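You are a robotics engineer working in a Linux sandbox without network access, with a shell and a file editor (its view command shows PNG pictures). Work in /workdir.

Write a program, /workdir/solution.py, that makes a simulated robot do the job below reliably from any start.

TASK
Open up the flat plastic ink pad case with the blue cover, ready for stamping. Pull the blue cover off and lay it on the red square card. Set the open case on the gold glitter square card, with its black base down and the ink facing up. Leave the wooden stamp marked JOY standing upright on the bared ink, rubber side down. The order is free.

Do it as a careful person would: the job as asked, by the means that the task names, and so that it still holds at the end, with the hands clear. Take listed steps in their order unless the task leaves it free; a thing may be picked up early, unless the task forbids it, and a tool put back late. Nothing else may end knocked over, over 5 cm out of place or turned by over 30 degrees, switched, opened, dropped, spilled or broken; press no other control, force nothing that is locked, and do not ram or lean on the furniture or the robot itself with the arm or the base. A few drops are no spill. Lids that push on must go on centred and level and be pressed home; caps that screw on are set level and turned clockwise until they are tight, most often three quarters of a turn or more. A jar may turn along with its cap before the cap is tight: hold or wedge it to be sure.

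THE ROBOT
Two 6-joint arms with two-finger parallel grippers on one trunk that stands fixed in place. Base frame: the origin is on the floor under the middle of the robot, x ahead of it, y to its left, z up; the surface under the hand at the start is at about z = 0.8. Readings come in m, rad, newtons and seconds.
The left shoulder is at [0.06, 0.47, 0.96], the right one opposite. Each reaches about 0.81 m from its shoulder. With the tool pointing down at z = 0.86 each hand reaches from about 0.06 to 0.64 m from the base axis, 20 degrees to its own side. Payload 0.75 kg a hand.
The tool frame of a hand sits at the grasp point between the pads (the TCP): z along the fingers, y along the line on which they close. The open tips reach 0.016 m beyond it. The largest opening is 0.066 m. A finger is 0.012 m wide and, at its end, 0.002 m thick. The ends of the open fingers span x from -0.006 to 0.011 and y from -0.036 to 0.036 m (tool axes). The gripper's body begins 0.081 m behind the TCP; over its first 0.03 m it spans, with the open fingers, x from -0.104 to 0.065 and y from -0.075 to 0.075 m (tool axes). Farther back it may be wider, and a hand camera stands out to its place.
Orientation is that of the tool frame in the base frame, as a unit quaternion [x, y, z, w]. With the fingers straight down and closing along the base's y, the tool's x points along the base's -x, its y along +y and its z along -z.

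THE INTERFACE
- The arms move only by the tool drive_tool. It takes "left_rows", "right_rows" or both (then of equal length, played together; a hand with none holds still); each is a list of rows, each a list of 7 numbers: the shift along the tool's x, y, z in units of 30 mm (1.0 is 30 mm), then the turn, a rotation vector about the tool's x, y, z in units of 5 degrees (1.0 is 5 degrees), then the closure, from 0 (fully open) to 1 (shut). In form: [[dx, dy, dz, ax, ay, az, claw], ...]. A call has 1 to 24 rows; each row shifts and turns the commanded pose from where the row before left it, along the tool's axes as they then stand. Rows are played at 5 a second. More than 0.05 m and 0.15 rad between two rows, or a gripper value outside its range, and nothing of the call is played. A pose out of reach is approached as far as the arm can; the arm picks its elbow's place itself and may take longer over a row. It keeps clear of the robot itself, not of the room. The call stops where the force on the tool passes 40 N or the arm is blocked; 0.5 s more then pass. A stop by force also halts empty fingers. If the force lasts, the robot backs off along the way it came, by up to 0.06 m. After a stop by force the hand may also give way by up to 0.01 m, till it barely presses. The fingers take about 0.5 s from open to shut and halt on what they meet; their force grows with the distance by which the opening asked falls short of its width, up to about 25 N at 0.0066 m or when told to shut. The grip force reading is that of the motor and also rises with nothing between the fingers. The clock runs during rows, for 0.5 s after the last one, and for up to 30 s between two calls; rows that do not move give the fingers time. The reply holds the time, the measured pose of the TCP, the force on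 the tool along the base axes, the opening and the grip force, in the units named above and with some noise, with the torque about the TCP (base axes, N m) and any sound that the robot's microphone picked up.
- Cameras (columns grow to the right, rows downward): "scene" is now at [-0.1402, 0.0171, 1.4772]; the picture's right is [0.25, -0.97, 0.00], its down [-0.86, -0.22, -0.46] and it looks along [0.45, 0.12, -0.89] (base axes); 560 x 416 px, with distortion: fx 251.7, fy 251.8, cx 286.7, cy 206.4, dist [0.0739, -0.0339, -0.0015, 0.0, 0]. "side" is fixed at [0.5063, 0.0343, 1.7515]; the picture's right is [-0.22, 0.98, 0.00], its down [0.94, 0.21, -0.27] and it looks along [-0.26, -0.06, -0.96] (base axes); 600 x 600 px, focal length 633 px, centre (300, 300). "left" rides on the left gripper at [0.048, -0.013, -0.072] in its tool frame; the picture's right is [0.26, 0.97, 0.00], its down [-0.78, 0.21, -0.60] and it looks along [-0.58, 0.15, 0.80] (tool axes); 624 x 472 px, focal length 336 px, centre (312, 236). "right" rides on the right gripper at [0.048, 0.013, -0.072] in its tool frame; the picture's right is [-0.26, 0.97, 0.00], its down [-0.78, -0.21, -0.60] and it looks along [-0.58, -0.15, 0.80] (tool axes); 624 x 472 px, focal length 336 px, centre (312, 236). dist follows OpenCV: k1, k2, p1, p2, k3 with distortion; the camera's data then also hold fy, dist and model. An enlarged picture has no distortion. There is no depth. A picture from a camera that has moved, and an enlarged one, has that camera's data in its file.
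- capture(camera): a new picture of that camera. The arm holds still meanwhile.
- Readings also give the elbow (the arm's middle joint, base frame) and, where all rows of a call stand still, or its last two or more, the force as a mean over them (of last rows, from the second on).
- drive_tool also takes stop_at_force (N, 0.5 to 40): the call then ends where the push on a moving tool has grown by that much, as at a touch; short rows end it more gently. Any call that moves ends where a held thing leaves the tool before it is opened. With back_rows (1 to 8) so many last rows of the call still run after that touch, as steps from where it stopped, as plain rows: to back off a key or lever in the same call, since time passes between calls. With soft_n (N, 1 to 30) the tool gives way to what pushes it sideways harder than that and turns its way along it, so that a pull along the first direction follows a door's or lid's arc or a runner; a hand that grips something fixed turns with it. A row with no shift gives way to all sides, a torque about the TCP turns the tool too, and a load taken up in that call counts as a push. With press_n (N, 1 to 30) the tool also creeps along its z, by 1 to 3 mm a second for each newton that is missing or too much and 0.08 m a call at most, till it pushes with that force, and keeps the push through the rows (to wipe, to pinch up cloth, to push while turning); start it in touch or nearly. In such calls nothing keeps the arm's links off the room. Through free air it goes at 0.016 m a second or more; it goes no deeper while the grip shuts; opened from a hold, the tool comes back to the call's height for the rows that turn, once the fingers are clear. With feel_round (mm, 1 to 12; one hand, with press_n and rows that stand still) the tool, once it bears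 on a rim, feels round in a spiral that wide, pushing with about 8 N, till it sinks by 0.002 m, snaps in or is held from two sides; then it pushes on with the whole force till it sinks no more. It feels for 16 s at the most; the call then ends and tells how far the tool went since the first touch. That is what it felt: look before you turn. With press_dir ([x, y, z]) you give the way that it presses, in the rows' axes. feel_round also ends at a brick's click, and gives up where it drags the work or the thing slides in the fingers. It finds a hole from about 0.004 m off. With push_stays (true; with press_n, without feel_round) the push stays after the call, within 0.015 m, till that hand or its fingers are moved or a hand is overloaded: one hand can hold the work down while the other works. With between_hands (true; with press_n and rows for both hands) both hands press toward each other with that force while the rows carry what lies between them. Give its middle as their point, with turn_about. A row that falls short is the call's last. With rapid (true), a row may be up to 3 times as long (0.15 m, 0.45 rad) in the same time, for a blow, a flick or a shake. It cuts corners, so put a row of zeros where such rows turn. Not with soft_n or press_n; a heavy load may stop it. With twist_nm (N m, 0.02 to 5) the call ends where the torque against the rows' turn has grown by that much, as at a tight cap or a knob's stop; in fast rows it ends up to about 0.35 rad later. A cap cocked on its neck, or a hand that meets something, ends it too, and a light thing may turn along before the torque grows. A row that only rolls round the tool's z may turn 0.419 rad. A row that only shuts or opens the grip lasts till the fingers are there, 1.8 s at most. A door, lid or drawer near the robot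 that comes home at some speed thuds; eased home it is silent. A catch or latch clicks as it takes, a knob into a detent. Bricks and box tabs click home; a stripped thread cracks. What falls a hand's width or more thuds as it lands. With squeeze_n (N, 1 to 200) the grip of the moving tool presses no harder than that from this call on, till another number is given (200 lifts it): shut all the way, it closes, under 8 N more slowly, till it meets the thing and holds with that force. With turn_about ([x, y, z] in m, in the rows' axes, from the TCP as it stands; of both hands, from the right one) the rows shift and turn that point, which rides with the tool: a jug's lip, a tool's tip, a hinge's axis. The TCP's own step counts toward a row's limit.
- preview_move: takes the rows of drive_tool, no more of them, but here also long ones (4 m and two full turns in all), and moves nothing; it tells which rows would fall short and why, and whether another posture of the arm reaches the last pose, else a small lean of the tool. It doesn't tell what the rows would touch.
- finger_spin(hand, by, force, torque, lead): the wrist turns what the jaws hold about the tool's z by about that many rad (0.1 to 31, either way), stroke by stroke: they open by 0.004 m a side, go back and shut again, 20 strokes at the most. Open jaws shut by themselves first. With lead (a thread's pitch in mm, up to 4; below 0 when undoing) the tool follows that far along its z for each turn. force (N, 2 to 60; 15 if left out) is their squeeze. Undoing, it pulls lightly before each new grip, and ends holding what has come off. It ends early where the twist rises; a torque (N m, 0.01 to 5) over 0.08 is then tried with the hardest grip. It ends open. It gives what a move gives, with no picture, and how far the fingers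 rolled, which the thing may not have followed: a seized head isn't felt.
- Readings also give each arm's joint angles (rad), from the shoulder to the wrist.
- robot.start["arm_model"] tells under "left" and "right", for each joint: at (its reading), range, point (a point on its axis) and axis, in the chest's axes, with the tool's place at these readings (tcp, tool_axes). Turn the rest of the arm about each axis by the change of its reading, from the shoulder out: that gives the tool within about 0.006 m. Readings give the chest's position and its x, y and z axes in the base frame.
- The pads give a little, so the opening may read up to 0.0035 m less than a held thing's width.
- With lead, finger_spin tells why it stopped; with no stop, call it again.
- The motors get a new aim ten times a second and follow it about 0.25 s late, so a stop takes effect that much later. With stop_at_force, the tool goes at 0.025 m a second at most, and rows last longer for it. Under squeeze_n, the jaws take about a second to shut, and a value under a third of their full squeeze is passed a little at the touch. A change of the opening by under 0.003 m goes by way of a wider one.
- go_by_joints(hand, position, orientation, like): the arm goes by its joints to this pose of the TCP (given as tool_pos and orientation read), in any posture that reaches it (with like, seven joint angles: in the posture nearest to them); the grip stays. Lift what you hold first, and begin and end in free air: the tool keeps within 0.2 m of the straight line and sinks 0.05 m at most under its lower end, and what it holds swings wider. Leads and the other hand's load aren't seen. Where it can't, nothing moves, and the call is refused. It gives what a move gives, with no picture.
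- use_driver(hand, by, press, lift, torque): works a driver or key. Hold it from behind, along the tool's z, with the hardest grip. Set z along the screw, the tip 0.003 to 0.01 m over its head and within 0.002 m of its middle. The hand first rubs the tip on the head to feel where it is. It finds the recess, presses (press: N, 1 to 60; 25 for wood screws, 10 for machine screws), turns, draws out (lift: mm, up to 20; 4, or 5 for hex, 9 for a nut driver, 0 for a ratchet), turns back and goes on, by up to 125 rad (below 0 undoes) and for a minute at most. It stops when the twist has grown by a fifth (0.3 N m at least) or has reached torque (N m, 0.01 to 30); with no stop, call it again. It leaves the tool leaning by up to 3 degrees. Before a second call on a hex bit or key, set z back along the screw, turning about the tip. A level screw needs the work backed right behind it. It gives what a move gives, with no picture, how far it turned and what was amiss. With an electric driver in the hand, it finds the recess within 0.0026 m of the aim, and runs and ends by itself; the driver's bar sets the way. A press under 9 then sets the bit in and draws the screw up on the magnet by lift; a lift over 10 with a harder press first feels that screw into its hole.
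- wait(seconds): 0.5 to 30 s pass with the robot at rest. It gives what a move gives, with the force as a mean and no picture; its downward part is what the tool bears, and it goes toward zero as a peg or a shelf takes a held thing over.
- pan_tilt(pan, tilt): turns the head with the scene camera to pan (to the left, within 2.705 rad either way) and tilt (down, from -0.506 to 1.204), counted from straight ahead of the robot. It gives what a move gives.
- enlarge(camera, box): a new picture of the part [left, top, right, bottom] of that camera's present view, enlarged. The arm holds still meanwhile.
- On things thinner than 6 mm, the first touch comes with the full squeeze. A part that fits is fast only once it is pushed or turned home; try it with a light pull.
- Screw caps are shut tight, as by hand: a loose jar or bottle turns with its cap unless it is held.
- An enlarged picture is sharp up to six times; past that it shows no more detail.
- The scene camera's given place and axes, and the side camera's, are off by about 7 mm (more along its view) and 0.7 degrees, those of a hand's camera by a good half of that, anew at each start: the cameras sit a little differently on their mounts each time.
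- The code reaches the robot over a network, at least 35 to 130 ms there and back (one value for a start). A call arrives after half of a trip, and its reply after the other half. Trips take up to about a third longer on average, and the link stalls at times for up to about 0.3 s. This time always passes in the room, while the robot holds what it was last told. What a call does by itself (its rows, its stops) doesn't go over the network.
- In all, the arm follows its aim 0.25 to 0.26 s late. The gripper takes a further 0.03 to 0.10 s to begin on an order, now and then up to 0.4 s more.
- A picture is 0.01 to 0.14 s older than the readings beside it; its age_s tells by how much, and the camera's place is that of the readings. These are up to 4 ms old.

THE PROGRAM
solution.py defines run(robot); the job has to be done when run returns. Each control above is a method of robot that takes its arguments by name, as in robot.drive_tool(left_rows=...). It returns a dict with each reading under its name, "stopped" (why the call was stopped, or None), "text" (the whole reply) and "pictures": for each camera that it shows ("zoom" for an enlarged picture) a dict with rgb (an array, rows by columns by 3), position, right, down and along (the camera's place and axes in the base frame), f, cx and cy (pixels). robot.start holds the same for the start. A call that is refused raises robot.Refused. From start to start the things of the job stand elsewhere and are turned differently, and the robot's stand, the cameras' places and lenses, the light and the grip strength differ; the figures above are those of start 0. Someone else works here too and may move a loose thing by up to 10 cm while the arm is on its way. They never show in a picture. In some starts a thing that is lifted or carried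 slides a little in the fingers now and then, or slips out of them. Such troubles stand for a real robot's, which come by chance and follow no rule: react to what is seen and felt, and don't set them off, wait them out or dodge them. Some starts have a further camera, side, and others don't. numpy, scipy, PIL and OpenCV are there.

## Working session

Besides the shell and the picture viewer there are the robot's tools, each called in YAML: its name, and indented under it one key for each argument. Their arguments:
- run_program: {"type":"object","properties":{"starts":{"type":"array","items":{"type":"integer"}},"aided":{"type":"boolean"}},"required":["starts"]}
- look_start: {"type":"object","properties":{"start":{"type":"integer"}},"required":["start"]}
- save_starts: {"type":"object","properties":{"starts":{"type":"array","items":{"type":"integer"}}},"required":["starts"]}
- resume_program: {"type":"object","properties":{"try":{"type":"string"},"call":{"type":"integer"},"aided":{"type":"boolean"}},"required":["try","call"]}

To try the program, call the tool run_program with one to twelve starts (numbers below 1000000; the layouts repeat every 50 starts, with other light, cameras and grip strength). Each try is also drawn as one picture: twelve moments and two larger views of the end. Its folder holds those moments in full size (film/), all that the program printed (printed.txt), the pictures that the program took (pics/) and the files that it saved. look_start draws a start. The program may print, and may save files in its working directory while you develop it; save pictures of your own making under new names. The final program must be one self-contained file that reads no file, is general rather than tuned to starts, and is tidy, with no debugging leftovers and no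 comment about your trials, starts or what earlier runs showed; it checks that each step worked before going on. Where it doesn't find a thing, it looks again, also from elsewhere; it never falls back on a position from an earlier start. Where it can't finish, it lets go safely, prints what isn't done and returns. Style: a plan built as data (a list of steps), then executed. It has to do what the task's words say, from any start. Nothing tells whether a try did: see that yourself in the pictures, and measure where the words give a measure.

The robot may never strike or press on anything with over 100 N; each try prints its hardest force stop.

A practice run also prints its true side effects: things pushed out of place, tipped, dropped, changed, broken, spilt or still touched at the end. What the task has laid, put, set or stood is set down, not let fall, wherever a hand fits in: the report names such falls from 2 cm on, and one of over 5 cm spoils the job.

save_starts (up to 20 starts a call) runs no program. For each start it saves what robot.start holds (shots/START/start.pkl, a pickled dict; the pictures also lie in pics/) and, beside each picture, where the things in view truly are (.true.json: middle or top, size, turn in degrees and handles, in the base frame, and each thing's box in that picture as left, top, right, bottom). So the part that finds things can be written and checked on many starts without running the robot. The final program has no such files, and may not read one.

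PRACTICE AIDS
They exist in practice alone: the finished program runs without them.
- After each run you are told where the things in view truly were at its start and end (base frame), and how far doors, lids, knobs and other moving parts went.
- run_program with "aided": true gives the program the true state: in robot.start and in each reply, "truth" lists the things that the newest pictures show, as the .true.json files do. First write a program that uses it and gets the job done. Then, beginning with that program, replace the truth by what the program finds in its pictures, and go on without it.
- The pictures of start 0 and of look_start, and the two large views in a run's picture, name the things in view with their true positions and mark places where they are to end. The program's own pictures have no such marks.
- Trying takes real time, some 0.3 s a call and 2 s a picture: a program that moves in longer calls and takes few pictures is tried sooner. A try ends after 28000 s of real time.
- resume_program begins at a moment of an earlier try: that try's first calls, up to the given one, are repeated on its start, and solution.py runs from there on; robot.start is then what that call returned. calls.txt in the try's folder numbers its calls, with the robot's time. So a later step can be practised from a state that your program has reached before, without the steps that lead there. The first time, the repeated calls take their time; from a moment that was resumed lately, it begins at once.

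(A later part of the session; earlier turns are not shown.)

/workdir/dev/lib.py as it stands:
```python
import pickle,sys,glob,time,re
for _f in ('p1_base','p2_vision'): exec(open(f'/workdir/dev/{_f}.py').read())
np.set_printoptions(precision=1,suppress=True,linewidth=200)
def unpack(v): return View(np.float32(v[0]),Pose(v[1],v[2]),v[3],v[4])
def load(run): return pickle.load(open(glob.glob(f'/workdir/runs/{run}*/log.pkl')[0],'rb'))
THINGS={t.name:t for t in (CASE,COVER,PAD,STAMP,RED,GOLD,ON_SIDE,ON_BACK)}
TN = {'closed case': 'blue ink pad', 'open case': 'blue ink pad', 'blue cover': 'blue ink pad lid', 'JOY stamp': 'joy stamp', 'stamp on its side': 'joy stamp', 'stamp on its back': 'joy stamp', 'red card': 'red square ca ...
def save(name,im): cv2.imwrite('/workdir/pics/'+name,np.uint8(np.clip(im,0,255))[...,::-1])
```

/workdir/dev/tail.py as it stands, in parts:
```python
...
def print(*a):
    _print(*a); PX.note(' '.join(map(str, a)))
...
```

```bash
cd /workdir; cut -c1-200 runs/032_start25/calls.txt | head -120; ls runs/032_start25/film runs/032_start25/pics | head -100
```

```text
1 0.1 s capture
2 4.3 s drive_tool
3 4.4 s capture
4 4.6 s capture
5 8.8 s drive_tool
6 8.9 s capture
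7 10.1 s pan_tilt
8 10.2 s capture
9 10.3 s enlarge
10 10.4 s enlarge
11 10.5 s enlarge
12 24.2 s drive_tool
13 24.3 s capture
14 26.2 s drive_tool
15 26.3 s capture
16 27.2 s drive_tool
17 28.0 s drive_tool
18 28.1 s capture
19 29.2 s drive_tool
20 30.0 s drive_tool
21 30.9 s drive_tool
22 31.0 s capture
23 32.6 s drive_tool
24 34.1 s drive_tool
25 34.2 s capture
26 36.2 s drive_tool
27 36.3 s capture
28 37.6 s drive_tool
29 38.4 s drive_tool
30 39.2 s drive_tool
31 40.2 s drive_tool
32 41.2 s drive_tool
33 42.0 s drive_tool
34 42.8 s drive_tool
35 43.6 s drive_tool
36 44.6 s drive_tool
37 46.0 s drive_tool
38 47.6 s drive_tool
39 50.3 s drive_tool
40 51.4 s pan_tilt
41 51.5 s capture
42 51.6 s enlarge
43 51.7 s enlarge
44 51.8 s enlarge
45 64.8 s drive_tool
46 64.9 s capture
47 67.4 s drive_tool
48 71.4 s drive_tool
49 71.5 s capture
50 73.4 s drive_tool
51 74.2 s drive_tool
52 74.3 s capture
53 75.5 s drive_tool
54 76.4 s drive_tool
55 77.2 s drive_tool
56 78.0 s drive_tool
57 78.1 s capture
58 80.5 s drive_tool
59 81.4 s drive_tool
60 83.3 s drive_tool
61 84.5 s drive_tool
62 85.3 s drive_tool
63 86.1 s drive_tool
64 86.9 s drive_tool
65 87.7 s drive_tool
66 87.8 s capture
67 89.0 s drive_tool
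68 89.8 s drive_tool
69 89.9 s capture
70 91.3 s drive_tool
71 92.1 s drive_tool
72 93.0 s drive_tool
73 93.8 s drive_tool
74 94.6 s drive_tool
75 95.4 s drive_tool
76 96.2 s drive_tool
77 97.0 s drive_tool
78 98.7 s drive_tool
79 99.5 s drive_tool
80 101.3 s drive_tool
81 103.0 s drive_tool
82 106.2 s drive_tool
83 106.3 s capture
84 107.9 s drive_tool
85 108.0 s capture
86 108.2 s capture
87 109.3 s drive_tool
88 109.4 s capture
89 109.5 s capture
90 111.2 s drive_tool
91 111.3 s capture
92 112.5 s drive_tool
93 113.3 s drive_tool
94 114.2 s drive_tool
95 115.0 s drive_tool
96 115.8 s drive_tool
97 116.6 s drive_tool
98 117.9 s drive_tool
99 120.3 s drive_tool
100 120.4 s capture
101 121.7 s drive_tool
102 122.5 s drive_tool
103 123.3 s drive_tool
104 124.1 s drive_tool
105 124.9 s drive_tool
106 125.7 s drive_tool
107 126.5 s drive_tool
108 128.0 s drive_tool
109 129.6 s drive_tool
110 131.6 s drive_tool
111 132.7 s pan_tilt
112 132.8 s capture
113 132.9 s enlarge
114 133.0 s enlarge
115 133.1 s enlarge
116 144.5 s drive_tool
117 144.6 s capture
118 146.5 s drive_tool
119 146.6 s capture
120 147.6 s drive_tool
runs/032_start25/film:
00_0s.png
01_24s.png
02_42s.png
03_65s.png
04_83s.png
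05_101s.png
06_120s.png
07_145s.png
08_169s.png
09_206s.png
10_232s.png
11_245s.png

runs/032_start25/pics:
000_left.json
000_left.png
000_right.json
000_right.png
000_scene.json
000_scene.png
000_side.json
000_side.png
001_left.json
001_left.png
003_left.json
003_left.png
004_right.json
004_right.png
007_right.json
007_right.png
009_scene.json
009_scene.png
010_zoom.json
010_zoom.png
011_zoom.json
011_zoom.png
012_zoom.json
012_zoom.png
015_left.json
015_left.png
017_left.json
017_left.png
020_left.json
020_left.png
025_left.json
025_left.png
028_left.json
028_left.png
031_left.json
031_left.png
047_scene.json
047_scene.png
048_zoom.json
048_zoom.png
049_zoom.json
049_zoom.png
050_zoom.json
050_zoom.png
053_left.json
053_left.png
057_right.json
057_right.png
060_right.json
060_right.png
066_right.json
066_right.png
076_left.json
076_left.png
080_left.json
080_left.png
096_left.json
096_left.png
099_left.json
099_left.png
100_left.json
100_left.png
102_left.json
102_left.png
103_left.json
103_left.png
105_left.json
105_left.png
116_left.json
116_left.png
129_scene.json
129_scene.png
130_zoom.json
130_zoom.png
131_zoom.json
131_zoom.png
132_zoom.json
132_zoom.png
135_left.json
135_left.png
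137_left.json
137_left.png
140_left.json
140_left.png
143_left.json
```

View /workdir/runs/032_start25/film.png

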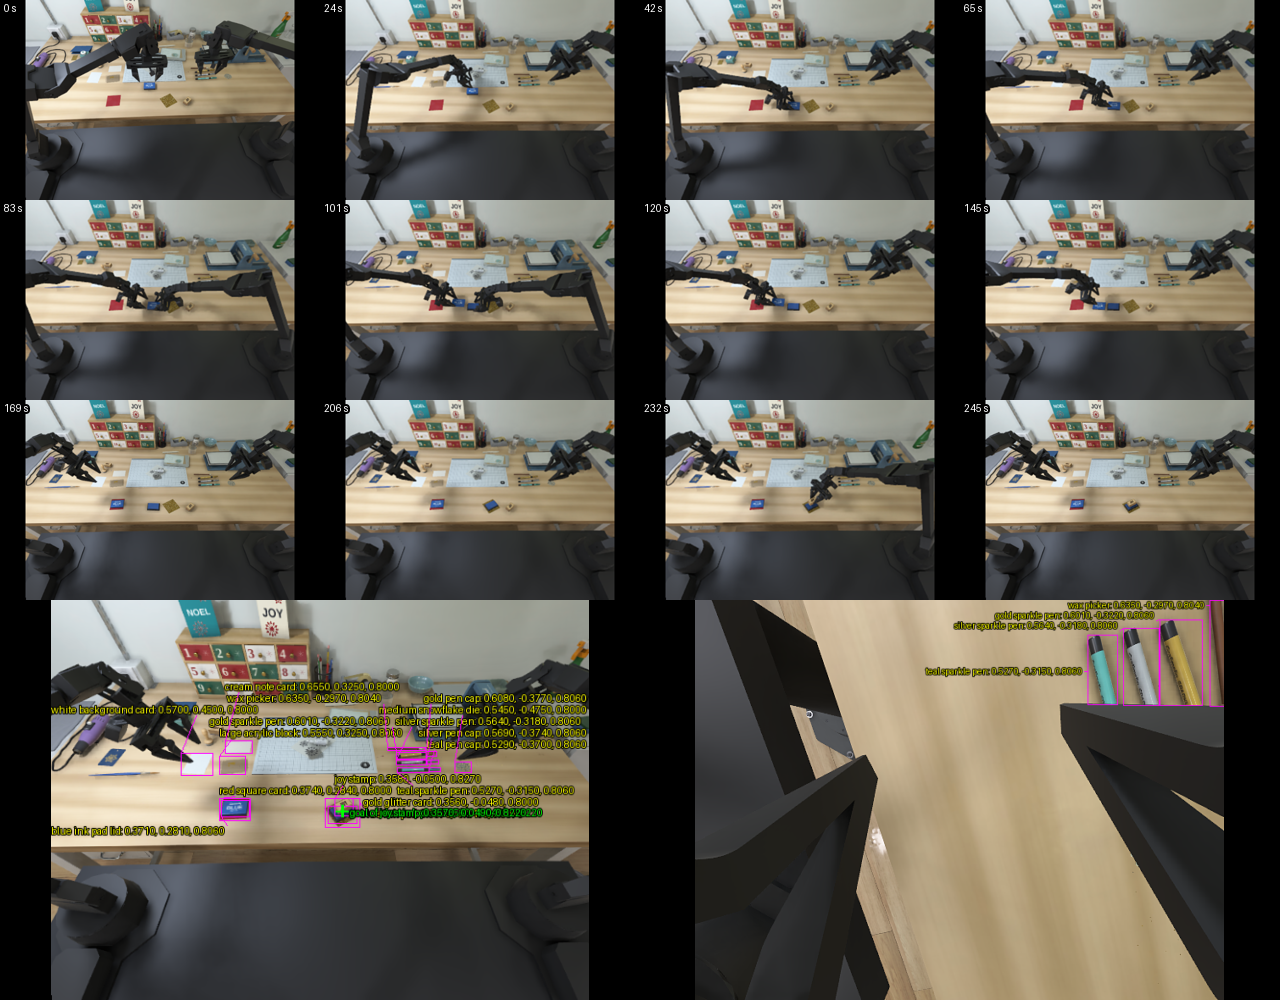

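```bash
cd /workdir; cat build.sh; cat dev/tail.py; cat dev/show.py; ./build.sh dev; wc -l solution.py
```

```text
#!/bin/bash
cd /workdir; cat dev/p1_base.py dev/p2_vision.py dev/p3_arm.py dev/p4_job.py > solution.py
[ "$1" = dev ] && cat dev/tail.py >> solution.py
python -c "import ast;ast.parse(open('solution.py').read())"; python -m pyflakes solution.py 2>/dev/null; wc -l solution.py


# ---- development wrapper
import pickle, traceback, time
np.set_printoptions(precision=1, suppress=True, linewidth=200)
TN = {'closed case': 'blue ink pad', 'open case': 'blue ink pad', 'blue cover': 'blue ink pad lid', 'JOY stamp': 'joy stamp', 'stamp on its side': 'joy stamp', 'stamp on its back': 'joy stamp', 'red card': 'red square card', 'gold card': 'gold glitter card'}
class Proxy:
    def __init__(s, robot):
        s._r = robot; s.start = robot.start; s.Refused = robot.Refused; s.truth = {}; s.n = 0; s.log = []; s.last = robot.start; s.f = open('trace.txt', 'w')
        for t in robot.start.get('truth', []): s.truth[t['name']] = t
    def __getattr__(s, name):
        def call(**kw):
            r = getattr(s._r, name)(**kw); s.n += 1
            for t in r.get('truth', []): s.truth[t['name']] = t
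            if name == 'drive_tool':
                h = 'left' if 'left_rows' in kw else 'right'; s.last = r
                s.note('  %s %2d rows -> %s op %.1f F %s | other z %.1f op %.1f %s' % (h[0], len(kw[h + '_rows']), np.array(r[h + '_tool_pos']) * 1000, r[h + '_opening'] * 1000, np.array(r[h + '_contact_force']),
                       r[('left' if h == 'right' else 'right') + '_tool_pos'][2] * 1000, r[('left' if h == 'right' else 'right') + '_opening'] * 1000, r['text'] if r['stopped'] or 'sound' in r['text'] or 'short' in r['text'] else ''))
            return r
        return call
    def note(s, text):
        s.f.write('%3d %s\n' % (s.n, text)); s.f.flush()
PX = None
def fmt(p): return 'None' if p is None else '%s yaw %.1f tilt %s' % (p.p * 1000, p.yaw / DEG, p.R[:2, 2] / DEG)
def tr(name):
    t = PX.truth.get(TN[name]); return t and '%s y%d t%d' % (np.round(np.array(t['centre']) * 1000).astype(int).tolist(), t['yaw'], t['tilt'])
def pack(v): return (np.uint8(v.rgb), v.camera.p, v.camera.R, v.f, v.centre)
_sight, _overview, _run, _print, _picture = Bench.sight, overview, run, print, Bench.picture
def print(*a):
    _print(*a); PX.note(' '.join(map(str, a)))
def picture(self, cam):
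    self.lastview = _picture(self, cam); return self.lastview
def sight(self, arm, thing, guess, *a, **k):
    p = None
    try:
        p = _sight(self, arm, thing, guess, *a, **k); return p
    finally:
        v = arm.corrected(self.lastview); h = arm.load and arm.tool @ arm.held
        PX.log.append(('hand', PX.n, pack(v), thing.name, (guess.p, guess.R), (a, k, arm.load and (arm.load.name, h.p, h.R)), p and (p.p, p.R), dict(PX.truth)))
        PX.note('SEE %s %s %s | off %s | true %s' % (arm.side[0], thing.name, fmt(p), p and (p.p - guess.p) * 1000, tr(thing.name)))
Bench.sight, Bench.picture = sight, picture
_learn = Arm.learn_lead
def learn(self, way):
    want = self.forward(way[-1])[0].p; going = way[-1] - way[-2]
    extra = np.where(going > 0, self.lead[1] - LEAD[1], self.lead[0] - LEAD[0])
    raw = self.forward(self.q - extra)[0].p
    PX.log.append(('lead', PX.n, self.side, self.reading.p - want, raw - want, want - self.forward(way[-2])[0].p, self.lead.copy()))
    _learn(self, way)
Arm.learn_lead = learn
def overview(views, *a):
    s = _overview(views, *a)
    PX.log.append(('head', PX.n, [(pack(v), m, h) for v, m, h in views], {t.name: (p.p, p.R) for t, p in s.items()}, dict(PX.truth)))
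    for t, p in s.items(): PX.note('HEAD %s %s | true %s' % (t.name, fmt(p), tr(t.name)))
    return s
def run(robot):
    global PX
    PX = Proxy(robot)
    if robot.start['t'] > 1:
        for h in ('left', 'right'):
            try: robot.go_by_joints(hand=h, position=list(robot.start[h + '_tool_pos']), orientation=list(robot.start[h + '_orientation']), like=list(robot.start[h + '_joint angles']))
            except robot.Refused as x: _print('sync', x)
    try: _run(PX)
    finally:
        pickle.dump(PX.log, open('log.pkl', 'wb'))
        T = PX.truth
        if T:
            for a, b in (('blue ink pad lid', 'red square card'), ('blue ink pad', 'gold glitter card'), ('joy stamp', 'blue ink pad')):
                if a in T and b in T: print('RESULT', a, np.round((np.array(T[a]['centre']) - T[b]['centre']) * 1000), 'yaw %.0f' % (wrap((T[a]['yaw'] - T[b]['yaw']) * DEG, np.pi / 2) / DEG), 'tilt', T[a]['tilt'])
import sys; sys.path.insert(0,'/workdir/dev')
from lib import *
# show.py cols run:n ...
cols=int(sys.argv[1]); ims=[]; cache={}
for a in sys.argv[2:]:
    run,n=a.split(':'); L=cache.setdefault(run,load(run))
    for e in L:
        if e[0]=='hand' and e[1]==int(n):
            v=unpack(e[2]); t=THINGS[e[3]]; im=np.ascontiguousarray(np.uint8(v.rgb))
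            model=np.vstack([slab_points(*s) for s in (t.mark,t.foot) if s])
            for p,c in ((e[4],(255,0,255)),(e[6],(0,255,0))):
                if p is not None: cv2.polylines(im,[cv2.convexHull(np.int32(v.pixels(Pose(*p).carry(model))*16))],True,c,1,cv2.LINE_AA,4)
            cv2.putText(im,a,(5,20),0,0.6,(255,255,0),2); ims.append(im)
while len(ims)%cols: ims.append(ims[0]*0)
save('m.png',np.vstack([np.hstack(ims[i:i+cols]) for i in range(0,len(ims),cols)]))
1183 solution.py
1183 solution.py
```

run_program:
  starts: [25]
  aided: true

```text
start 25: the program ran to its end; ended at 200 s after 167 calls; force stops 0; side effects: none; picture: runs/033_start25/film.png
truly, at the start (base frame, m): blue ink pad middle [0.47, 0.07, 0.807], turned -90.0 degrees; red square card middle [0.368, 0.288, 0.8], turned -87.0 degrees; gold glitter card middle [0.356, -0.048, 0.8], turned 120.0 degrees; joy stamp middle [0.338, -0.16, 0.813], turned -46.0 degrees; teal sparkle pen middle [0.527, -0.315, 0.806], turned 92.0 degrees; blue ink pad lid middle [0.47, 0.07, 0.812], turned -90.0 degrees; silver sparkle pen middle [0.564, -0.318, 0.806], turned 95.0 degrees; teal pen cap middle [0.529, -0.37, 0.806], turned 92.0 degrees; gold sparkle pen middle [0.601, -0.322, 0.806], turned 98.0 degrees; silver pen cap middle [0.569, -0.374, 0.806], turned 95.0 degrees; wax picker middle [0.635, -0.297, 0.804], turned -3.0 degrees; gold pen cap middle [0.608, -0.377, 0.806], turned 98.0 degrees; medium snowflake die middle [0.545, -0.475, 0.8], turned -90.0 degrees; small acrylic block middle [0.612, 0.042, 0.809], turned -75.0 degrees; medium silver snowflake middle [0.627, 0.052, 0.804], turned -88.0 degrees; fine-tip glue bottle middle [0.664, 0.022,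 0.816], turned -5.0 degrees
truly, at the end (base frame, m): blue ink pad middle [0.355, -0.047, 0.807], turned -59.0 degrees; red square card middle [0.371, 0.286, 0.8], turned -87.0 degrees; gold glitter card middle [0.356, -0.048, 0.8], turned 120.0 degrees; joy stamp middle [0.355, -0.043, 0.827], turned -58.0 degrees; blue ink pad lid middle [0.369, 0.284, 0.806], turned -87.0 degrees; teal sparkle pen middle [0.527, -0.315, 0.806], turned 92.0 degrees; teal pen cap middle [0.529, -0.37, 0.806], turned 92.0 degrees; large acrylic block middle [0.555, 0.325, 0.806], turned -82.0 degrees; silver sparkle pen middle [0.564, -0.318, 0.806], turned 95.0 degrees; silver pen cap middle [0.569, -0.374, 0.806], turned 95.0 degrees; gold sparkle pen middle [0.601, -0.322, 0.806], turned 98.0 degrees; medium snowflake die middle [0.545, -0.475, 0.8], turned -90.0 degrees; white background card middle [0.57, 0.45, 0.8], turned -94.0 degrees; gold pen cap middle [0.608, -0.377, 0.806], turned 98.0 degrees; wax picker middle [0.635, -0.297, 0.804], turned -3.0 degrees; cream note card middle [0.655, 0.325, 0.8], turned -87.0 degrees
Step: bring the closed case within reach of both hands
Step: pull the blue cover off
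Step: lay the cover on the red card
Step: set the open case on the gold card
Step: stand the JOY stamp on the ink
All done.
RESULT blue ink pad lid [-2. -2.  6.] yaw 0 tilt 0
RESULT blue ink pad [-1.  1.  7.] yaw 1 tilt 0
RESULT joy stamp [ 0.  4. 20.] yaw 1 tilt 0
```

```bash
cd /workdir; grep -E "^ *[0-9]+ " runs/033_start25/trace.txt | awk '$1>=78 && $1<=112' | cut -c1-170; cp solution.py /tmp/devbuild.py; cat > solution.py <<'EOF'
import numpy as np
def run(robot):
    s = robot.start
    print(s['text'][:700])
EOF
```

```text
 78 SEE l blue cover [359.8 148.1 846.8] yaw -91.2 tilt [-0.3  0. ] | off [-0.5  0.7  0.1] | true [350, 146, 844] y-92 t1
 78 Step: lay the cover on the red card
 79   l  5 rows -> [369.3 252.1 861.7] op 51.3 F [10.6 -4.8 -8.2] | other z 1033.3 op 65.6 
 80 SEE l blue cover [368.8 225.8 844.9] yaw -86.8 tilt [0.1 0.1] | off [-0.6  0.1  0.1] | true [359, 222, 844] y-88 t2
 81 SEE l red card [377.8 293.1 806.3] yaw -85.2 tilt [-0.  0.] | off [10.2  1.6 -2.1] | true [368, 288, 800] y-87 t0
 82   l  1 rows -> [382.5 253.5 860.3] op 51.3 F [-10.7   0.9   1.2] | other z 1033.8 op 65.6 
 83 SEE l blue cover [383.1 227.4 843.2] yaw -85.5 tilt [0.6 0.1] | off [ 0.5  0.2 -0.3] | true [373, 223, 842] y-87 t2
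 84 SEE l red card [378.  292.6 806.9] yaw -85.4 tilt [-0.  0.] | off [ 0.2 -0.4 -1.5] | true [368, 288, 800] y-87 t0
 85   l  4 rows -> [376.8 317.  860.1] op 51.3 F [11.9 -2.2 -7.6] | other z 1034.4 op 65.6 
 86 SEE l blue cover [377.2 291.  843.6] yaw -85.6 tilt [-0.1 -0.1] | off [-0.4  0.1  0.6] | true [367, 287, 844] y-87 t3
 87   l  3 rows -> [377.7 316.8 832.2] op 51.3 F [ 2.1 -1.   5.4] | other z 1034.8 op 65.6 
 88   l  1 rows -> [376.7 317.6 829.2] op 51.3 F [ 2.4 -0.8  5.8] | other z 1035.1 op 65.6 
 89   l  1 rows -> [377.  318.  826.5] op 51.3 F [2.8 0.2 5.9] | other z 1035.3 op 65.6 
 90   l  1 rows -> [377.3 318.  825.2] op 51.3 F [2.  0.8 6.6] | other z 1035.4 op 65.6 
 91   l  1 rows -> [377.2 318.6 823.3] op 51.3 F [-1.   1.7  7.7] | other z 1035.6 op 65.6 
 92   l  1 rows -> [377.6 318.5 822.8] op 51.3 F [-2.7  1.9 13. ] | other z 1035.8 op 65.6 
 93   l  1 rows -> [378.1 318.  821.6] op 51.3 F [-5.9  3.2 17.6] | other z 1035.9 op 65.6 
 94   l  1 rows -> [379.2 317.7 821.4] op 51.3 F [-7.4  4.3 22.6] | other z 1036.1 op 65.6 
 95   l  1 rows -> [379.6 317.4 821.9] op 51.3 F [ 2.5  0.6 -1. ] | other z 1036.2 op 65.6 
 96   l  3 rows -> [380.  317.  822.1] op 65.9 F [-0.6  0.3 -1.3] | other z 1036.5 op 65.6 
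 97   l  5 rows -> [379.9 341.9 889.1] op 65.9 F [ 0.5 -1.9 -9.3] | other z 1036.7 op 65.6 
 98   l  5 rows -> [ 392.1  335.  1030.8] op 65.9 F [ 1.1  0.4 -6.8] | other z 1036.9 op 65.6 
103 HEAD JOY stamp [ 348.9 -165.9  800. ] yaw -44.3 tilt [-0. -0.] | true [338, -160, 813] y-46 t0
103 HEAD blue cover [377.3 290.4 800. ] yaw 93.3 tilt [-0. -0.] | true [369, 284, 806] y-87 t0
103 HEAD open case [359.1  58.9 800. ] yaw 88.0 tilt [-0. -0.] | true [349, 58, 807] y-92 t0
103 HEAD red card [379. 292. 800.] yaw 4.0 tilt [0. 0.] | true [371, 286, 800] y-87 t0
103 HEAD gold card [367. -51. 800.] yaw 31.0 tilt [0. 0.] | true [356, -48, 800] y120 t0
103 Step: set the open case on the gold card
104   r 17 rows -> [352.1  45.8 884.2] op 65.6 F [ -9.8 -14.2   0.8] | other z 1035.4 op 65.9 
105 SEE r open case [352.5  55.8 801.3] yaw 88.3 tilt [-0.7 -0.3] | off [1.  0.1 1.3] | true [349, 58, 807] y-92 t0
106   r  4 rows -> [352.   46.7 841.2] op 65.6 F [0.8 1.  5.5] | other z 1035.7 op 65.9 
107   r  1 rows -> [351.   46.5 838.8] op 65.6 F [3.  3.6 5.5] | other z 1035.8 op 65.9 
108 SEE r open case [353.8  54.9 801.7] yaw 87.7 tilt [0.2 0.2] | off [ 2.3 -0.4  0.5] | true [349, 58, 807] y-92 t0
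109   r  2 rows -> [351.3  46.2 819.1] op 65.9 F [-5.8 -8.5  9.7] | other z 1035.9 op 65.9 
110   r  1 rows -> [351.5  46.4 819. ] op 65.9 F [-10.9 -16.4  13. ] | other z 1036.0 op 65.9 
111   r  1 rows -> [351.7  46.6 819. ] op 65.9 F [-12.8 -18.4  15.6] | other z 1036.1 op 65.9 
112   r  1 rows -> [352.3  46.5 819.6] op 65.6 F [ -8.3 -11.9   0.2] | other z 1036.2 op 65.9 
```

resume_program:
  try: "032_start25"
  call: 98
  aided: true

```text
start 25: the program ran to its end; ended at 118 s after 0 calls; force stops 1, the hardest at 40 N; side effects: ink blue/cap is still touched; blank red is still touched; picture: runs/034_start25/film.png
truly, at the start (base frame, m): blue ink pad middle [0.47, 0.07, 0.807], turned -90.0 degrees; red square card middle [0.368, 0.288, 0.8], turned -87.0 degrees; gold glitter card middle [0.356, -0.048, 0.8], turned 120.0 degrees; joy stamp middle [0.338, -0.16, 0.813], turned -46.0 degrees; teal sparkle pen middle [0.527, -0.315, 0.806], turned 92.0 degrees; blue ink pad lid middle [0.47, 0.07, 0.812], turned -90.0 degrees; silver sparkle pen middle [0.564, -0.318, 0.806], turned 95.0 degrees; teal pen cap middle [0.529, -0.37, 0.806], turned 92.0 degrees; gold sparkle pen middle [0.601, -0.322, 0.806], turned 98.0 degrees; silver pen cap middle [0.569, -0.374, 0.806], turned 95.0 degrees; wax picker middle [0.635, -0.297, 0.804], turned -3.0 degrees; gold pen cap middle [0.608, -0.377, 0.806], turned 98.0 degrees; medium snowflake die middle [0.545, -0.475, 0.8], turned -90.0 degrees; small acrylic block middle [0.612, 0.042, 0.809], turned -75.0 degrees; medium silver snowflake middle [0.627, 0.052, 0.804], turned -88.0 degrees; fine-tip glue bottle middle [0.664, 0.022, 0.816], turned -5.0 degrees
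truly, at the end (base frame, m): blue ink pad middle [0.349, 0.06, 0.807], turned -93.0 degrees; red square card middle [0.371, 0.286, 0.8], turned -87.0 degrees; gold glitter card middle [0.356, -0.048, 0.8], turned 120.0 degrees; joy stamp middle [0.338, -0.16, 0.813], turned -46.0 degrees; blue ink pad lid middle [0.367, 0.285, 0.807], turned -88.0 degrees; large acrylic block middle [0.555, 0.325, 0.806], turned -82.0 degrees; white background card middle [0.57, 0.45, 0.8], turned -94.0 degrees; teal sparkle pen middle [0.527, -0.315, 0.806], turned 92.0 degrees; teal pen cap middle [0.529, -0.37, 0.806], turned 92.0 degrees; silver sparkle pen middle [0.564, -0.318, 0.806], turned 95.0 degrees; cream note card middle [0.655, 0.325, 0.8], turned -87.0 degrees; silver pen cap middle [0.569, -0.374, 0.806], turned 95.0 degrees; gold sparkle pen middle [0.601, -0.322, 0.806], turned 98.0 degrees; medium snowflake die middle [0.545, -0.475, 0.8], turned -90.0 degrees; gold pen cap middle [0.608, -0.377, 0.806], turned 98.0 degrees; ink blending tool middle [0.675, 0.435, 0.832], turned -90.0 degrees
t: 117.9
left_tool_pos: [0.379, 0.3172, 0.8214]
left_orientation: [0.677, -0.652, 0.255, 0.226]
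left_contact_force: [2.0, 1.8, 1.8]
left_moment: [0.12, -0.14, 0.0]
left_opening: 0.0513
left_gripper_force: 22.1
left_joint angles: [0.082, 0.309, 0.0, 2.264, 1.096, 0.792, 0.801]
left_elbow: [0.208, 0.4578, 1.228]
right_tool_pos: [0.388, -0.3284, 1.0387]
right_orientation: [0.691, 0.666, 0.196, -0.203]
right_contact_force: [0.1, 0.2, 0.9]
right_moment: [-0.14, 0.15, 0.07]
right_opening: 0.0656
right_gripper_force: 0.1
right_joint angles: [0.101, -0.082, 0.0, 1.843, 0.583, 1.354, 1.588]
right_elbow: [0.0951, -0.466, 1.2639]
left joints allow a turn about the tool's z of: [3.84, -2.269]
chest posi
```

```bash
cd /workdir; cat > dev/forces.py <<'EOF'
import re,glob,sys,numpy as np
pat=re.compile(r'^\s*(\d+)\s+([lr])\s+(\d+) rows -> \[([^\]]*)\] op ([\d.]+) F \[([^\]]*)\]')
peaks=[]
for f in sorted(sum([glob.glob('runs/%s_*/trace.txt'%r) for r in sys.argv[1:]],[])):
    rows=[]
    for l in open(f):
        m=pat.match(l)
        if m: rows.append((int(m[1]),m[2],int(m[3]),np.array(m[4].split(),float),float(m[5]),np.array(m[6].split(),float)))
    for i,r in enumerate(rows):
        n=np.linalg.norm(r[5])
        if n>24 and (i+1==len(rows) or np.linalg.norm(rows[i+1][5])<n): peaks.append((n,f,r,rows[max(0,i-6):i+1]))
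peaks.sort(key=lambda p:-p[0])
print(len(peaks), np.round([p[0] for p in peaks]))
for n,f,r,seq in peaks[:16]:
    print(f.split('/')[1],r[0],r[1],'op',r[4],'|',' '.join('%.1f:%.0f/%.0f'%(s[3][2],s[5][2],np.linalg.norm(s[5][:2])) for s in seq if s[1]==r[1]))
EOF
python dev/forces.py 029 031 033
```

```text
32 [32. 29. 28. 27. 27. 27. 27. 27. 26. 26. 26. 26. 26. 26. 26. 26. 25. 25.
 25. 25. 25. 25. 25. 25. 25. 25. 25. 24. 24. 24. 24. 24.]
029_start102 149 r op 29.2 | 827.8:5/2 825.4:6/3 823.1:6/3 822.1:6/1 861.1:-11/2 860.0:-0/22 851.3:-2/32
031_start119 190 r op 65.9 | 1008.9:4/19 1032.4:4/18 1031.5:2/17 1031.3:-9/28
029_start100 123 r op 66.0 | 1032.6:-7/1 884.0:-1/26 840.5:6/7 838.0:6/6 835.2:5/6 815.5:8/22 815.6:9/27
031_start112 106 r op 65.6 | 880.4:0/22 838.8:6/4 905.4:-4/22 1035.4:-10/1 880.5:-1/27
031_start112 110 r op 65.8 | 880.4:0/22 838.8:6/4 905.4:-4/22 1035.4:-10/1 880.5:-1/27 836.8:5/6 819.5:6/27
033_start25 111 r op 65.9 | 884.2:1/17 841.2:6/1 838.8:6/5 819.1:10/10 819.0:13/20 819.0:16/22
031_start119 162 r op 65.9 | 821.9:4/4 821.6:6/1 859.2:-10/3 861.2:-0/20 860.3:1/23 858.0:-1/27 857.3:-0/27
029_start102 79 r op 65.9 | 884.7:-2/27
029_start107 201 l op 29.1 | 845.9:5/2 820.7:6/3 817.0:5/1 816.2:4/1 855.8:-10/1 849.7:1/23 847.0:-5/26
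029_start118 50 r op 66.0 | 882.3:-1/18 835.3:6/4 811.4:10/1 811.3:15/16 811.3:17/20
031_start168 189 l op 51.1 | 813.0:13/4 813.0:18/6 813.0:21/9 813.0:-0/2 813.5:0/7 850.4:-9/3 842.9:0/26
031_start168 192 l op 51.1 | 813.0:18/6 813.0:21/9 813.0:-0/2 813.5:0/7 850.4:-9/3 842.9:0/26 840.7:-4/26
031_start111 140 r op 66.0 | 816.1:8/8 816.1:11/5 816.0:-1/4 816.2:-0/5 884.3:-7/1 1031.4:2/15 886.9:-2/26
029_start100 116 r op 65.4 | 882.9:-0/19 835.6:5/6 899.6:-3/19 1032.6:-7/1 884.0:-1/26
029_start104 201 r op 65.8 | 885.8:-2/21 884.4:-1/26
031_start111 145 r op 48.2 | 816.2:-0/5 884.3:-7/1 1031.4:2/15 886.9:-2/26 851.3:4/6 845.6:5/9 824.9:1/26
```

resume_program:
  try: "032_start25"
  call: 97

```text
start 25: the program ran to its end; ended at 117 s after 0 calls; force stops 0; side effects: ink blue/cap is still touched; blank red is still touched; picture: runs/035_start25/film.png
truly, at the start (base frame, m): blue ink pad middle [0.47, 0.07, 0.807], turned -90.0 degrees; red square card middle [0.368, 0.288, 0.8], turned -87.0 degrees; gold glitter card middle [0.356, -0.048, 0.8], turned 120.0 degrees; joy stamp middle [0.338, -0.16, 0.813], turned -46.0 degrees; teal sparkle pen middle [0.527, -0.315, 0.806], turned 92.0 degrees; blue ink pad lid middle [0.47, 0.07, 0.812], turned -90.0 degrees; silver sparkle pen middle [0.564, -0.318, 0.806], turned 95.0 degrees; teal pen cap middle [0.529, -0.37, 0.806], turned 92.0 degrees; gold sparkle pen middle [0.601, -0.322, 0.806], turned 98.0 degrees; silver pen cap middle [0.569, -0.374, 0.806], turned 95.0 degrees; wax picker middle [0.635, -0.297, 0.804], turned -3.0 degrees; gold pen cap middle [0.608, -0.377, 0.806], turned 98.0 degrees; medium snowflake die middle [0.545, -0.475, 0.8], turned -90.0 degrees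; small acrylic block middle [0.612, 0.042, 0.809], turned -75.0 degrees; medium silver snowflake middle [0.627, 0.052, 0.804], turned -88.0 degrees; fine-tip glue bottle middle [0.664, 0.022, 0.816], turned -5.0 degrees
truly, at the end (base frame, m): blue ink pad middle [0.349, 0.06, 0.807], turned -93.0 degrees; red square card middle [0.37, 0.287, 0.8], turned -87.0 degrees; gold glitter card middle [0.356, -0.048, 0.8], turned 120.0 degrees; joy stamp middle [0.338, -0.16, 0.813], turned -46.0 degrees; blue ink pad lid middle [0.366, 0.285, 0.807], turned -87.0 degrees; large acrylic block middle [0.555, 0.325, 0.806], turned -82.0 degrees; white background card middle [0.57, 0.45, 0.8], turned -94.0 degrees; teal sparkle pen middle [0.527, -0.315, 0.806], turned 92.0 degrees; teal pen cap middle [0.529, -0.37, 0.806], turned 92.0 degrees; silver sparkle pen middle [0.564, -0.318, 0.806], turned 95.0 degrees; cream note card middle [0.655, 0.325, 0.8], turned -87.0 degrees; silver pen cap middle [0.569, -0.374, 0.806], turned 95.0 degrees; gold sparkle pen middle [0.601, -0.322, 0.806], turned 98.0 degrees; medium snowflake die middle [0.545, -0.475, 0.8], turned -90.0 degrees; gold pen cap middle [0.608, -0.377, 0.806], turned 98.0 degrees; ink blending tool middle [0.675, 0.435, 0.832], turned -90.0 degrees
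t: 116.6
left_tool_pos: [0.3774, 0.3176, 0.8213]
left_orientation: [0.68, -0.65, 0.253, 0.227]
left_contact_force: [-12.9, 3.3, 16.9]
left_moment: [0.05, -0.19, -0.04]
left_opening: 0.0513
left_gripper_force: 22.1
left_joint angles: [0.082, 0.305, 0.0, 2.267, 1.093, 0.792, 0.808]
left_elbow: [0.207, 0.4578, 1.228]
right_tool_pos: [0.3879, -0.3286, 1.0384]
right_orientation: [0.691, 0.666, 0.195, -0.203]
right_contact_force: [1.2, 0.6, -4.5]
right_moment: [0.1, -0.16, -0.19]
right_opening: 0.0656
right_gripper_force: 0.1
right_joint angles: [0.101, -0.08, 0.0, 1.843, 0.583, 1.354, 1.588]
right_elbow: [0.0951, -0.466, 1.2639]
left joints allow a turn about the tool's z of: [3.84, -2.094]
chest
```

resume_program:
  try: "032_start25"
  call: 96

```text
start 25: the program ran to its end; ended at 116 s after 0 calls; force stops 0; side effects: ink blue/cap is still touched; blank red is still touched; picture: runs/036_start25/film.png
truly, at the start (base frame, m): blue ink pad middle [0.47, 0.07, 0.807], turned -90.0 degrees; red square card middle [0.368, 0.288, 0.8], turned -87.0 degrees; gold glitter card middle [0.356, -0.048, 0.8], turned 120.0 degrees; joy stamp middle [0.338, -0.16, 0.813], turned -46.0 degrees; teal sparkle pen middle [0.527, -0.315, 0.806], turned 92.0 degrees; blue ink pad lid middle [0.47, 0.07, 0.812], turned -90.0 degrees; silver sparkle pen middle [0.564, -0.318, 0.806], turned 95.0 degrees; teal pen cap middle [0.529, -0.37, 0.806], turned 92.0 degrees; gold sparkle pen middle [0.601, -0.322, 0.806], turned 98.0 degrees; silver pen cap middle [0.569, -0.374, 0.806], turned 95.0 degrees; wax picker middle [0.635, -0.297, 0.804], turned -3.0 degrees; gold pen cap middle [0.608, -0.377, 0.806], turned 98.0 degrees; medium snowflake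 die middle [0.545, -0.475, 0.8], turned -90.0 degrees; small acrylic block middle [0.612, 0.042, 0.809], turned -75.0 degrees; medium silver snowflake middle [0.627, 0.052, 0.804], turned -88.0 degrees; fine-tip glue bottle middle [0.664, 0.022, 0.816], turned -5.0 degrees
truly, at the end (base frame, m): blue ink pad middle [0.349, 0.06, 0.807], turned -93.0 degrees; red square card middle [0.369, 0.287, 0.8], turned -87.0 degrees; gold glitter card middle [0.356, -0.048, 0.8], turned 120.0 degrees; joy stamp middle [0.338, -0.16, 0.813], turned -46.0 degrees; blue ink pad lid middle [0.365, 0.286, 0.807], turned -87.0 degrees; large acrylic block middle [0.555, 0.325, 0.806], turned -82.0 degrees; white background card middle [0.57, 0.45, 0.8], turned -94.0 degrees; teal sparkle pen middle [0.527, -0.315, 0.806], turned 92.0 degrees; teal pen cap middle [0.529, -0.37, 0.806], turned 92.0 degrees; silver sparkle pen middle [0.564, -0.318, 0.806], turned 95.0 degrees; cream note card middle [0.655, 0.325, 0.8], turned -87.0 degrees; silver pen cap middle [0.569, -0.374, 0.806], turned 95.0 degrees; gold sparkle pen middle [0.601, -0.322, 0.806], turned 98.0 degrees; medium snowflake die middle [0.545, -0.475, 0.8], turned -90.0 degrees; gold pen cap middle [0.608, -0.377, 0.806], turned 98.0 degrees; ink blending tool middle [0.675, 0.435, 0.832], turned -90.0 degrees
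t: 115.8
left_tool_pos: [0.3765, 0.3179, 0.8217]
left_orientation: [0.681, -0.649, 0.25, 0.228]
left_contact_force: [-12.6, 2.6, 12.6]
left_moment: [0.12, -0.09, -0.03]
left_opening: 0.0513
left_gripper_force: 22.1
left_joint angles: [0.082, 0.304, 0.0, 2.269, 1.084, 0.792, 0.822]
left_elbow: [0.206, 0.4578, 1.229]
right_tool_pos: [0.3879, -0.3286, 1.0382]
right_orientation: [0.691, 0.666, 0.195, -0.202]
right_contact_force: [0.8, 0.6, -4.9]
right_moment: [0.1, -0.18, -0.19]
right_opening: 0.0656
right_gripper_force: 0.1
right_joint angles: [0.101, -0.08, 0.0, 1.845, 0.583, 1.354, 1.588]
right_elbow: [0.0951, -0.466, 1.2639]
left joints allow a turn about the tool's z of: [3.84, -2.094]
ches
```

```bash
cd /workdir; cat > dev/forces2.py <<'EOF'
import re,glob,sys,numpy as np
pat=re.compile(r'^\s*(\d+)\s+([lr])\s+(\d+) rows -> \[([^\]]*)\] op ([\d.]+) F \[([^\]]*)\]')
free=[];stuck=[];high=[]
for f in sorted(sum([glob.glob('runs/%s_*/trace.txt'%r) for r in sys.argv[1:]],[])):
    rows=[]
    for l in open(f):
        m=pat.match(l)
        if m: rows.append((int(m[1]),m[2],int(m[3]),np.array(m[4].split(),float),float(m[5]),np.array(m[6].split(),float)))
    mx=[]
    for i,(a,b) in enumerate(zip(rows,rows[1:])):
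        if a[1]==b[1] and b[2]==1:
            dz=b[3][2]-a[3][2]
            if dz<-1.8: free.append(b[5][2]); mx.append(b[5][2])
            elif abs(dz)<0.7: stuck.append(b[5][2])
            if b[5][2]>11 and i+3<len(rows): high.append((f.split('/')[1],b[0],b[4],[(round(r[3][2],1),round(r[5][2])) for r in rows[i-1:i+5]]))
    print(f.split('/')[1], 'free Fz', np.round(np.percentile(mx,[0,50,100]),1) if mx else None)
print('free',len(free),np.round(np.percentile(free,[0,5,50,90,95,99,100]),1))
print('stuck',len(stuck),np.round(np.percentile(stuck,[0,5,25,50,75,90,95,99,100]),1))
# how far does the hand still sink after Fz first exceeds a threshold?
for th in (10,12,14,16):
    more=[]
    for f in sorted(sum([glob.glob('runs/%s_*/trace.txt'%r) for r in sys.argv[1:]],[])):
        rows=[(int(m[1]),m[2],int(m[3]),np.array(m[4].split(),float),float(m[5]),np.array(m[6].split(),float)) for m in map(pat.match,open(f)) if m]
        i=1
        while i<len(rows)-1:
            if rows[i][2]==1 and rows[i][5][2]>th and rows[i-1][1]==rows[i][1]:
                j=i
                while j+1<len(rows) and rows[j+1][2]==1 and rows[j+1][1]==rows[i][1] and rows[j+1][5][2]>3: j+=1
                more.append((rows[i][3][2]-rows[j][3][2],j-i,f.split('/')[1],rows[i][0],rows[i][4])); i=j+1
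            else: i+=1
    print(th,len(more),'sinks',np.round(np.percentile([m[0] for m in more],[50,90,95,100]),1),'nudges saved',np.mean([m[1] for m in more]).round(2),[ (round(m[0],1),)+m[2:] for m in sorted(more)[-4:]])
EOF
python dev/forces2.py 028 029 031 033
```

```text
028_start101 free Fz [2.  5.3 6.7]
028_start107 free Fz [3.1 5.3 6.6]
028_start116 free Fz [3.6 5.2 6.9]
028_start118 free Fz [-5.1  4.9  7. ]
029_start100 free Fz [3.3 5.3 7. ]
029_start102 free Fz [-9.2  5.4  9. ]
029_start103 free Fz [0.8 5.2 7.7]
029_start104 free Fz [-4.4  4.7  6. ]
029_start105 free Fz [3.  5.3 8.2]
029_start106 free Fz [1.5 5.6 7. ]
029_start107 free Fz [-5.   4.9  6.8]
029_start108 free Fz [4.6 5.5 6.3]
029_start109 free Fz [4.3 5.2 6. ]
029_start118 free Fz [2.6 5.2 6.6]
031_start110 free Fz [3.  5.  6.1]
031_start111 free Fz [4.4 5.2 9.4]
031_start112 free Fz [3.8 5.2 5.9]
031_start113 free Fz [2.5 5.  7.2]
031_start114 free Fz [4.3 5.4 7. ]
031_start115 free Fz [-4.2  5.   8.6]
031_start117 free Fz [-3.6  4.8  5.5]
031_start119 free Fz [-0.9  5.3  6.7]
031_start156 free Fz [4.  5.6 7. ]
031_start168 free Fz [1.3 4.7 6.5]
033_start25 free Fz [4.3 5.1 7.7]
free 551 [-9.2  3.   5.2  6.1  6.5  7.5  9.4]
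stuck 660 [-19.9 -14.5  -0.9   8.4  11.8  14.9  17.2  21.6  25.4]
10 163 sinks [0.  0.4 0.7 2.7] nudges saved 0.73 [(np.float64(1.3), '031_start111', 34, 51.5), (np.float64(1.4), '033_start25', 92, 51.3), (np.float64(1.6), '028_start101', 88, 51.2), (np.float64(2.7), '029_start104', 186, 51.4)]
12 109 sinks [0.  0.2 0.5 1.8] nudges saved 0.6 [(np.float64(0.8), '029_start100', 93, 51.5), (np.float64(1.0), '031_start111', 35, 51.5), (np.float64(1.4), '033_start25', 92, 51.3), (np.float64(1.8), '029_start104', 187, 51.4)]
14 62 sinks [0.  0.2 0.3 0.5] nudges saved 0.53 [(np.float64(0.3), '031_start117', 63, 51.2), (np.float64(0.4), '029_start104', 188, 51.4), (np.float64(0.4), '031_start119', 85, 51.2), (np.float64(0.5), '029_start100', 94, 51.2)]
16 33 sinks [0.  0.2 0.4 0.5] nudges saved 0.45 [(np.float64(0.2), '033_start25', 93, 51.3), (np.float64(0.4), '029_start104', 188, 51.4), (np.float64(0.4), '031_start119', 85, 51.2), (np.float64(0.5), '029_start100', 94, 51.2)]
```

```bash
cd /workdir; cat runs/032_start27/printed.txt; echo; cat runs/032_start29/printed.txt; echo; cat runs/032_start28/printed.txt; awk '{printf "%s:%s:%s ", $1,$2,substr($4,1,3)}' runs/032_start29/calls.txt; echo; ls runs/032_start29/pics | grep png | tr '\n' ' '
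```

```text
Step: pull the blue cover off
Step: lay the cover on the red card
Step: set the open case on the gold card
Trouble: the open case has been moved
Step: set the open case on the gold card
Trouble: stopped in row 4 (right hand): the held thing left the tool; the commanded pose is now the measured one; the open case has left the right hand
Step: set the open case on the gold card
Trouble: stopped in row 3 (right hand): the held thing left the tool; the commanded pose is now the measured one; the open case has left the right hand
Step: stand the JOY stamp on the ink
All done.

Step: bring the closed case within reach of both hands
Step: pull the blue cover off
Step: lay the cover on the red card
Step: set the open case on the gold card
Trouble: the open case has been moved
Step: set the open case on the gold card
Trouble: the open case has left the right hand
Step: stand the JOY stamp on the ink
All done.

Step: bring the closed case within reach of both hands
Step: pull the blue cover off
Step: lay the cover on the red card
Step: set the open case on the gold card
Step: stand the JOY stamp on the ink
Trouble: stopped in row 5 (right hand): the held thing left the tool; the commanded pose is now the measured one; the JOY stamp has left the right hand
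Step: stand the JOY stamp on the ink
All done.
1:0.1:cap 2:4.3:dri 3:4.3:cap 4:4.5:cap 5:8.7:dri 6:8.7:cap 7:9.9:pan 8:10.0:cap 9:10.0:enl 10:10.1:enl 11:10.2:enl 12:23.4:dri 13:23.5:cap 14:25.3:dri 15:26.1:dri 16:26.2:cap 17:27.2:dri 18:27.9:dri 19:28.7:dri 20:28.8:cap 21:30.6:dri 22:32.0:dri 23:32.1:cap 24:34.0:dri 25:34.0:cap 26:35.3:dri 27:36.0:dri 28:36.8:dri 29:37.6:dri 30:38.4:dri 31:39.2:dri 32:40.0:dri 33:40.8:dri 34:42.1:dri 35:43.7:dri 36:46.7:dri 37:47.8:pan 38:47.9:cap 39:47.9:enl 40:48.0:enl 41:48.1:enl 42:61.0:dri 43:61.0:cap 44:63.7:dri 45:67.5:dri 46:67.5:cap 47:69.6:dri 48:70.3:dri 49:70.4:cap 50:71.4:dri 51:72.2:dri 52:73.0:dri 53:73.8:dri 54:73.8:cap 55:76.0:dri 56:76.8:dri 57:78.6:dri 58:79.9:dri 59:80.7:dri 60:80.8:cap 61:81.8:dri 62:82.5:dri 63:83.3:dri 64:84.1:dri 65:84.9:dri 66:85.0:cap 67:86.4:dri 68:87.2:dri 69:88.0:dri 70:88.7:dri 71:89.5:dri 72:90.3:dri 73:91.1:dri 74:92.0:dri 75:93.6:dri 76:94.5:dri 77:95.9:dri 78:97.5:dri 79:100.7:dri 80:100.8:cap 81:103.8:dri 82:103.9:cap 83:104.0:cap 84:105.6:dri 85:105.7:cap 86:106.9:dri 87:107.7:dri 88:108.5:dri 89:109.3:dri 90:110.0:dri 91:110.8:dri 92:111.6:dri 93:113.8:dri 94:115.4:dri 95:117.4:dri 96:118.5:pan 97:118.5:cap 98:118.6:enl 99:118.7:enl 100:118.8:enl 101:131.1:dri 102:131.2:cap 103:133.2:dri 104:133.3:cap 105:135.3:dri 106:138.5:dri 107:139.5:pan 108:139.6:cap 109:139.7:enl 110:139.8:enl 111:139.9:enl 112:153.1:dri 113:153.2:cap 114:155.2:dri 115:156.0:dri 116:156.0:cap 117:157.0:dri 118:157.8:dri 119:158.6:dri 120:159.4:dri 121:159.4:cap 122:161.1:dri 123:162.4:dri 124:162.5:cap 125:164.5:dri 126:164.6:cap 127:164.7:cap 128:166.4:dri 129:166.4:cap 130:168.2:dri 131:168.9:dri 132:170.3:dri 133:171.9:dri 134:174.3:dri 135:175.4:pan 136:175.6:cap 137:175.7:enl 138:175.8:enl 139:175.8:enl 140:187.2:dri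 141:187.3:cap 142:189.3:dri 143:190.1:dri 144:190.2:cap 145:191.2:dri 146:192.0:dri 147:192.8:dri 148:192.9:cap 149:194.7:dri 150:196.1:dri 151:196.1:cap 152:198.7:dri 153:198.8:cap 154:198.9:cap 155:200.7:dri 156:200.8:cap 157:201.8:dri 158:202.6:dri 159:203.3:dri 160:204.1:dri 161:204.9:dri 162:205.7:dri 163:207.1:dri 164:208.7:dri 165:211.0:dri 166:212.1:pan 167:212.2:cap 168:212.3:enl 169:212.3:enl 170:212.4:enl 
000_left.png 000_right.png 000_scene.png 000_side.png 001_left.png 003_left.png 004_right.png 007_right.png 009_scene.png 010_zoom.png 011_zoom.png 012_zoom.png 015_left.png 018_left.png 023_left.png 026_left.png 029_left.png 044_scene.png 045_zoom.png 046_zoom.png 047_zoom.png 050_left.png 054_right.png 057_right.png 063_right.png 070_left.png 077_left.png 094_left.png 096_left.png 097_left.png 099_left.png 113_scene.png 114_zoom.png 115_zoom.png 116_zoom.png 119_right.png 121_right.png 126_scene.png 127_zoom.png 128_zoom.png 129_zoom.png 132_right.png 135_right.png 140_right.png 144_right.png 146_right.png 147_right.png 149_right.png 157_scene.png 158_zoom.png 159_zoom.png 160_zoom.png 163_right.png 166_right.png 170_right.png 173_right.png 176_right.png 177_right.png 179_right.png 191_scene.png 192_zoom.png 193_zoom.png 194_zoom.png 
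```

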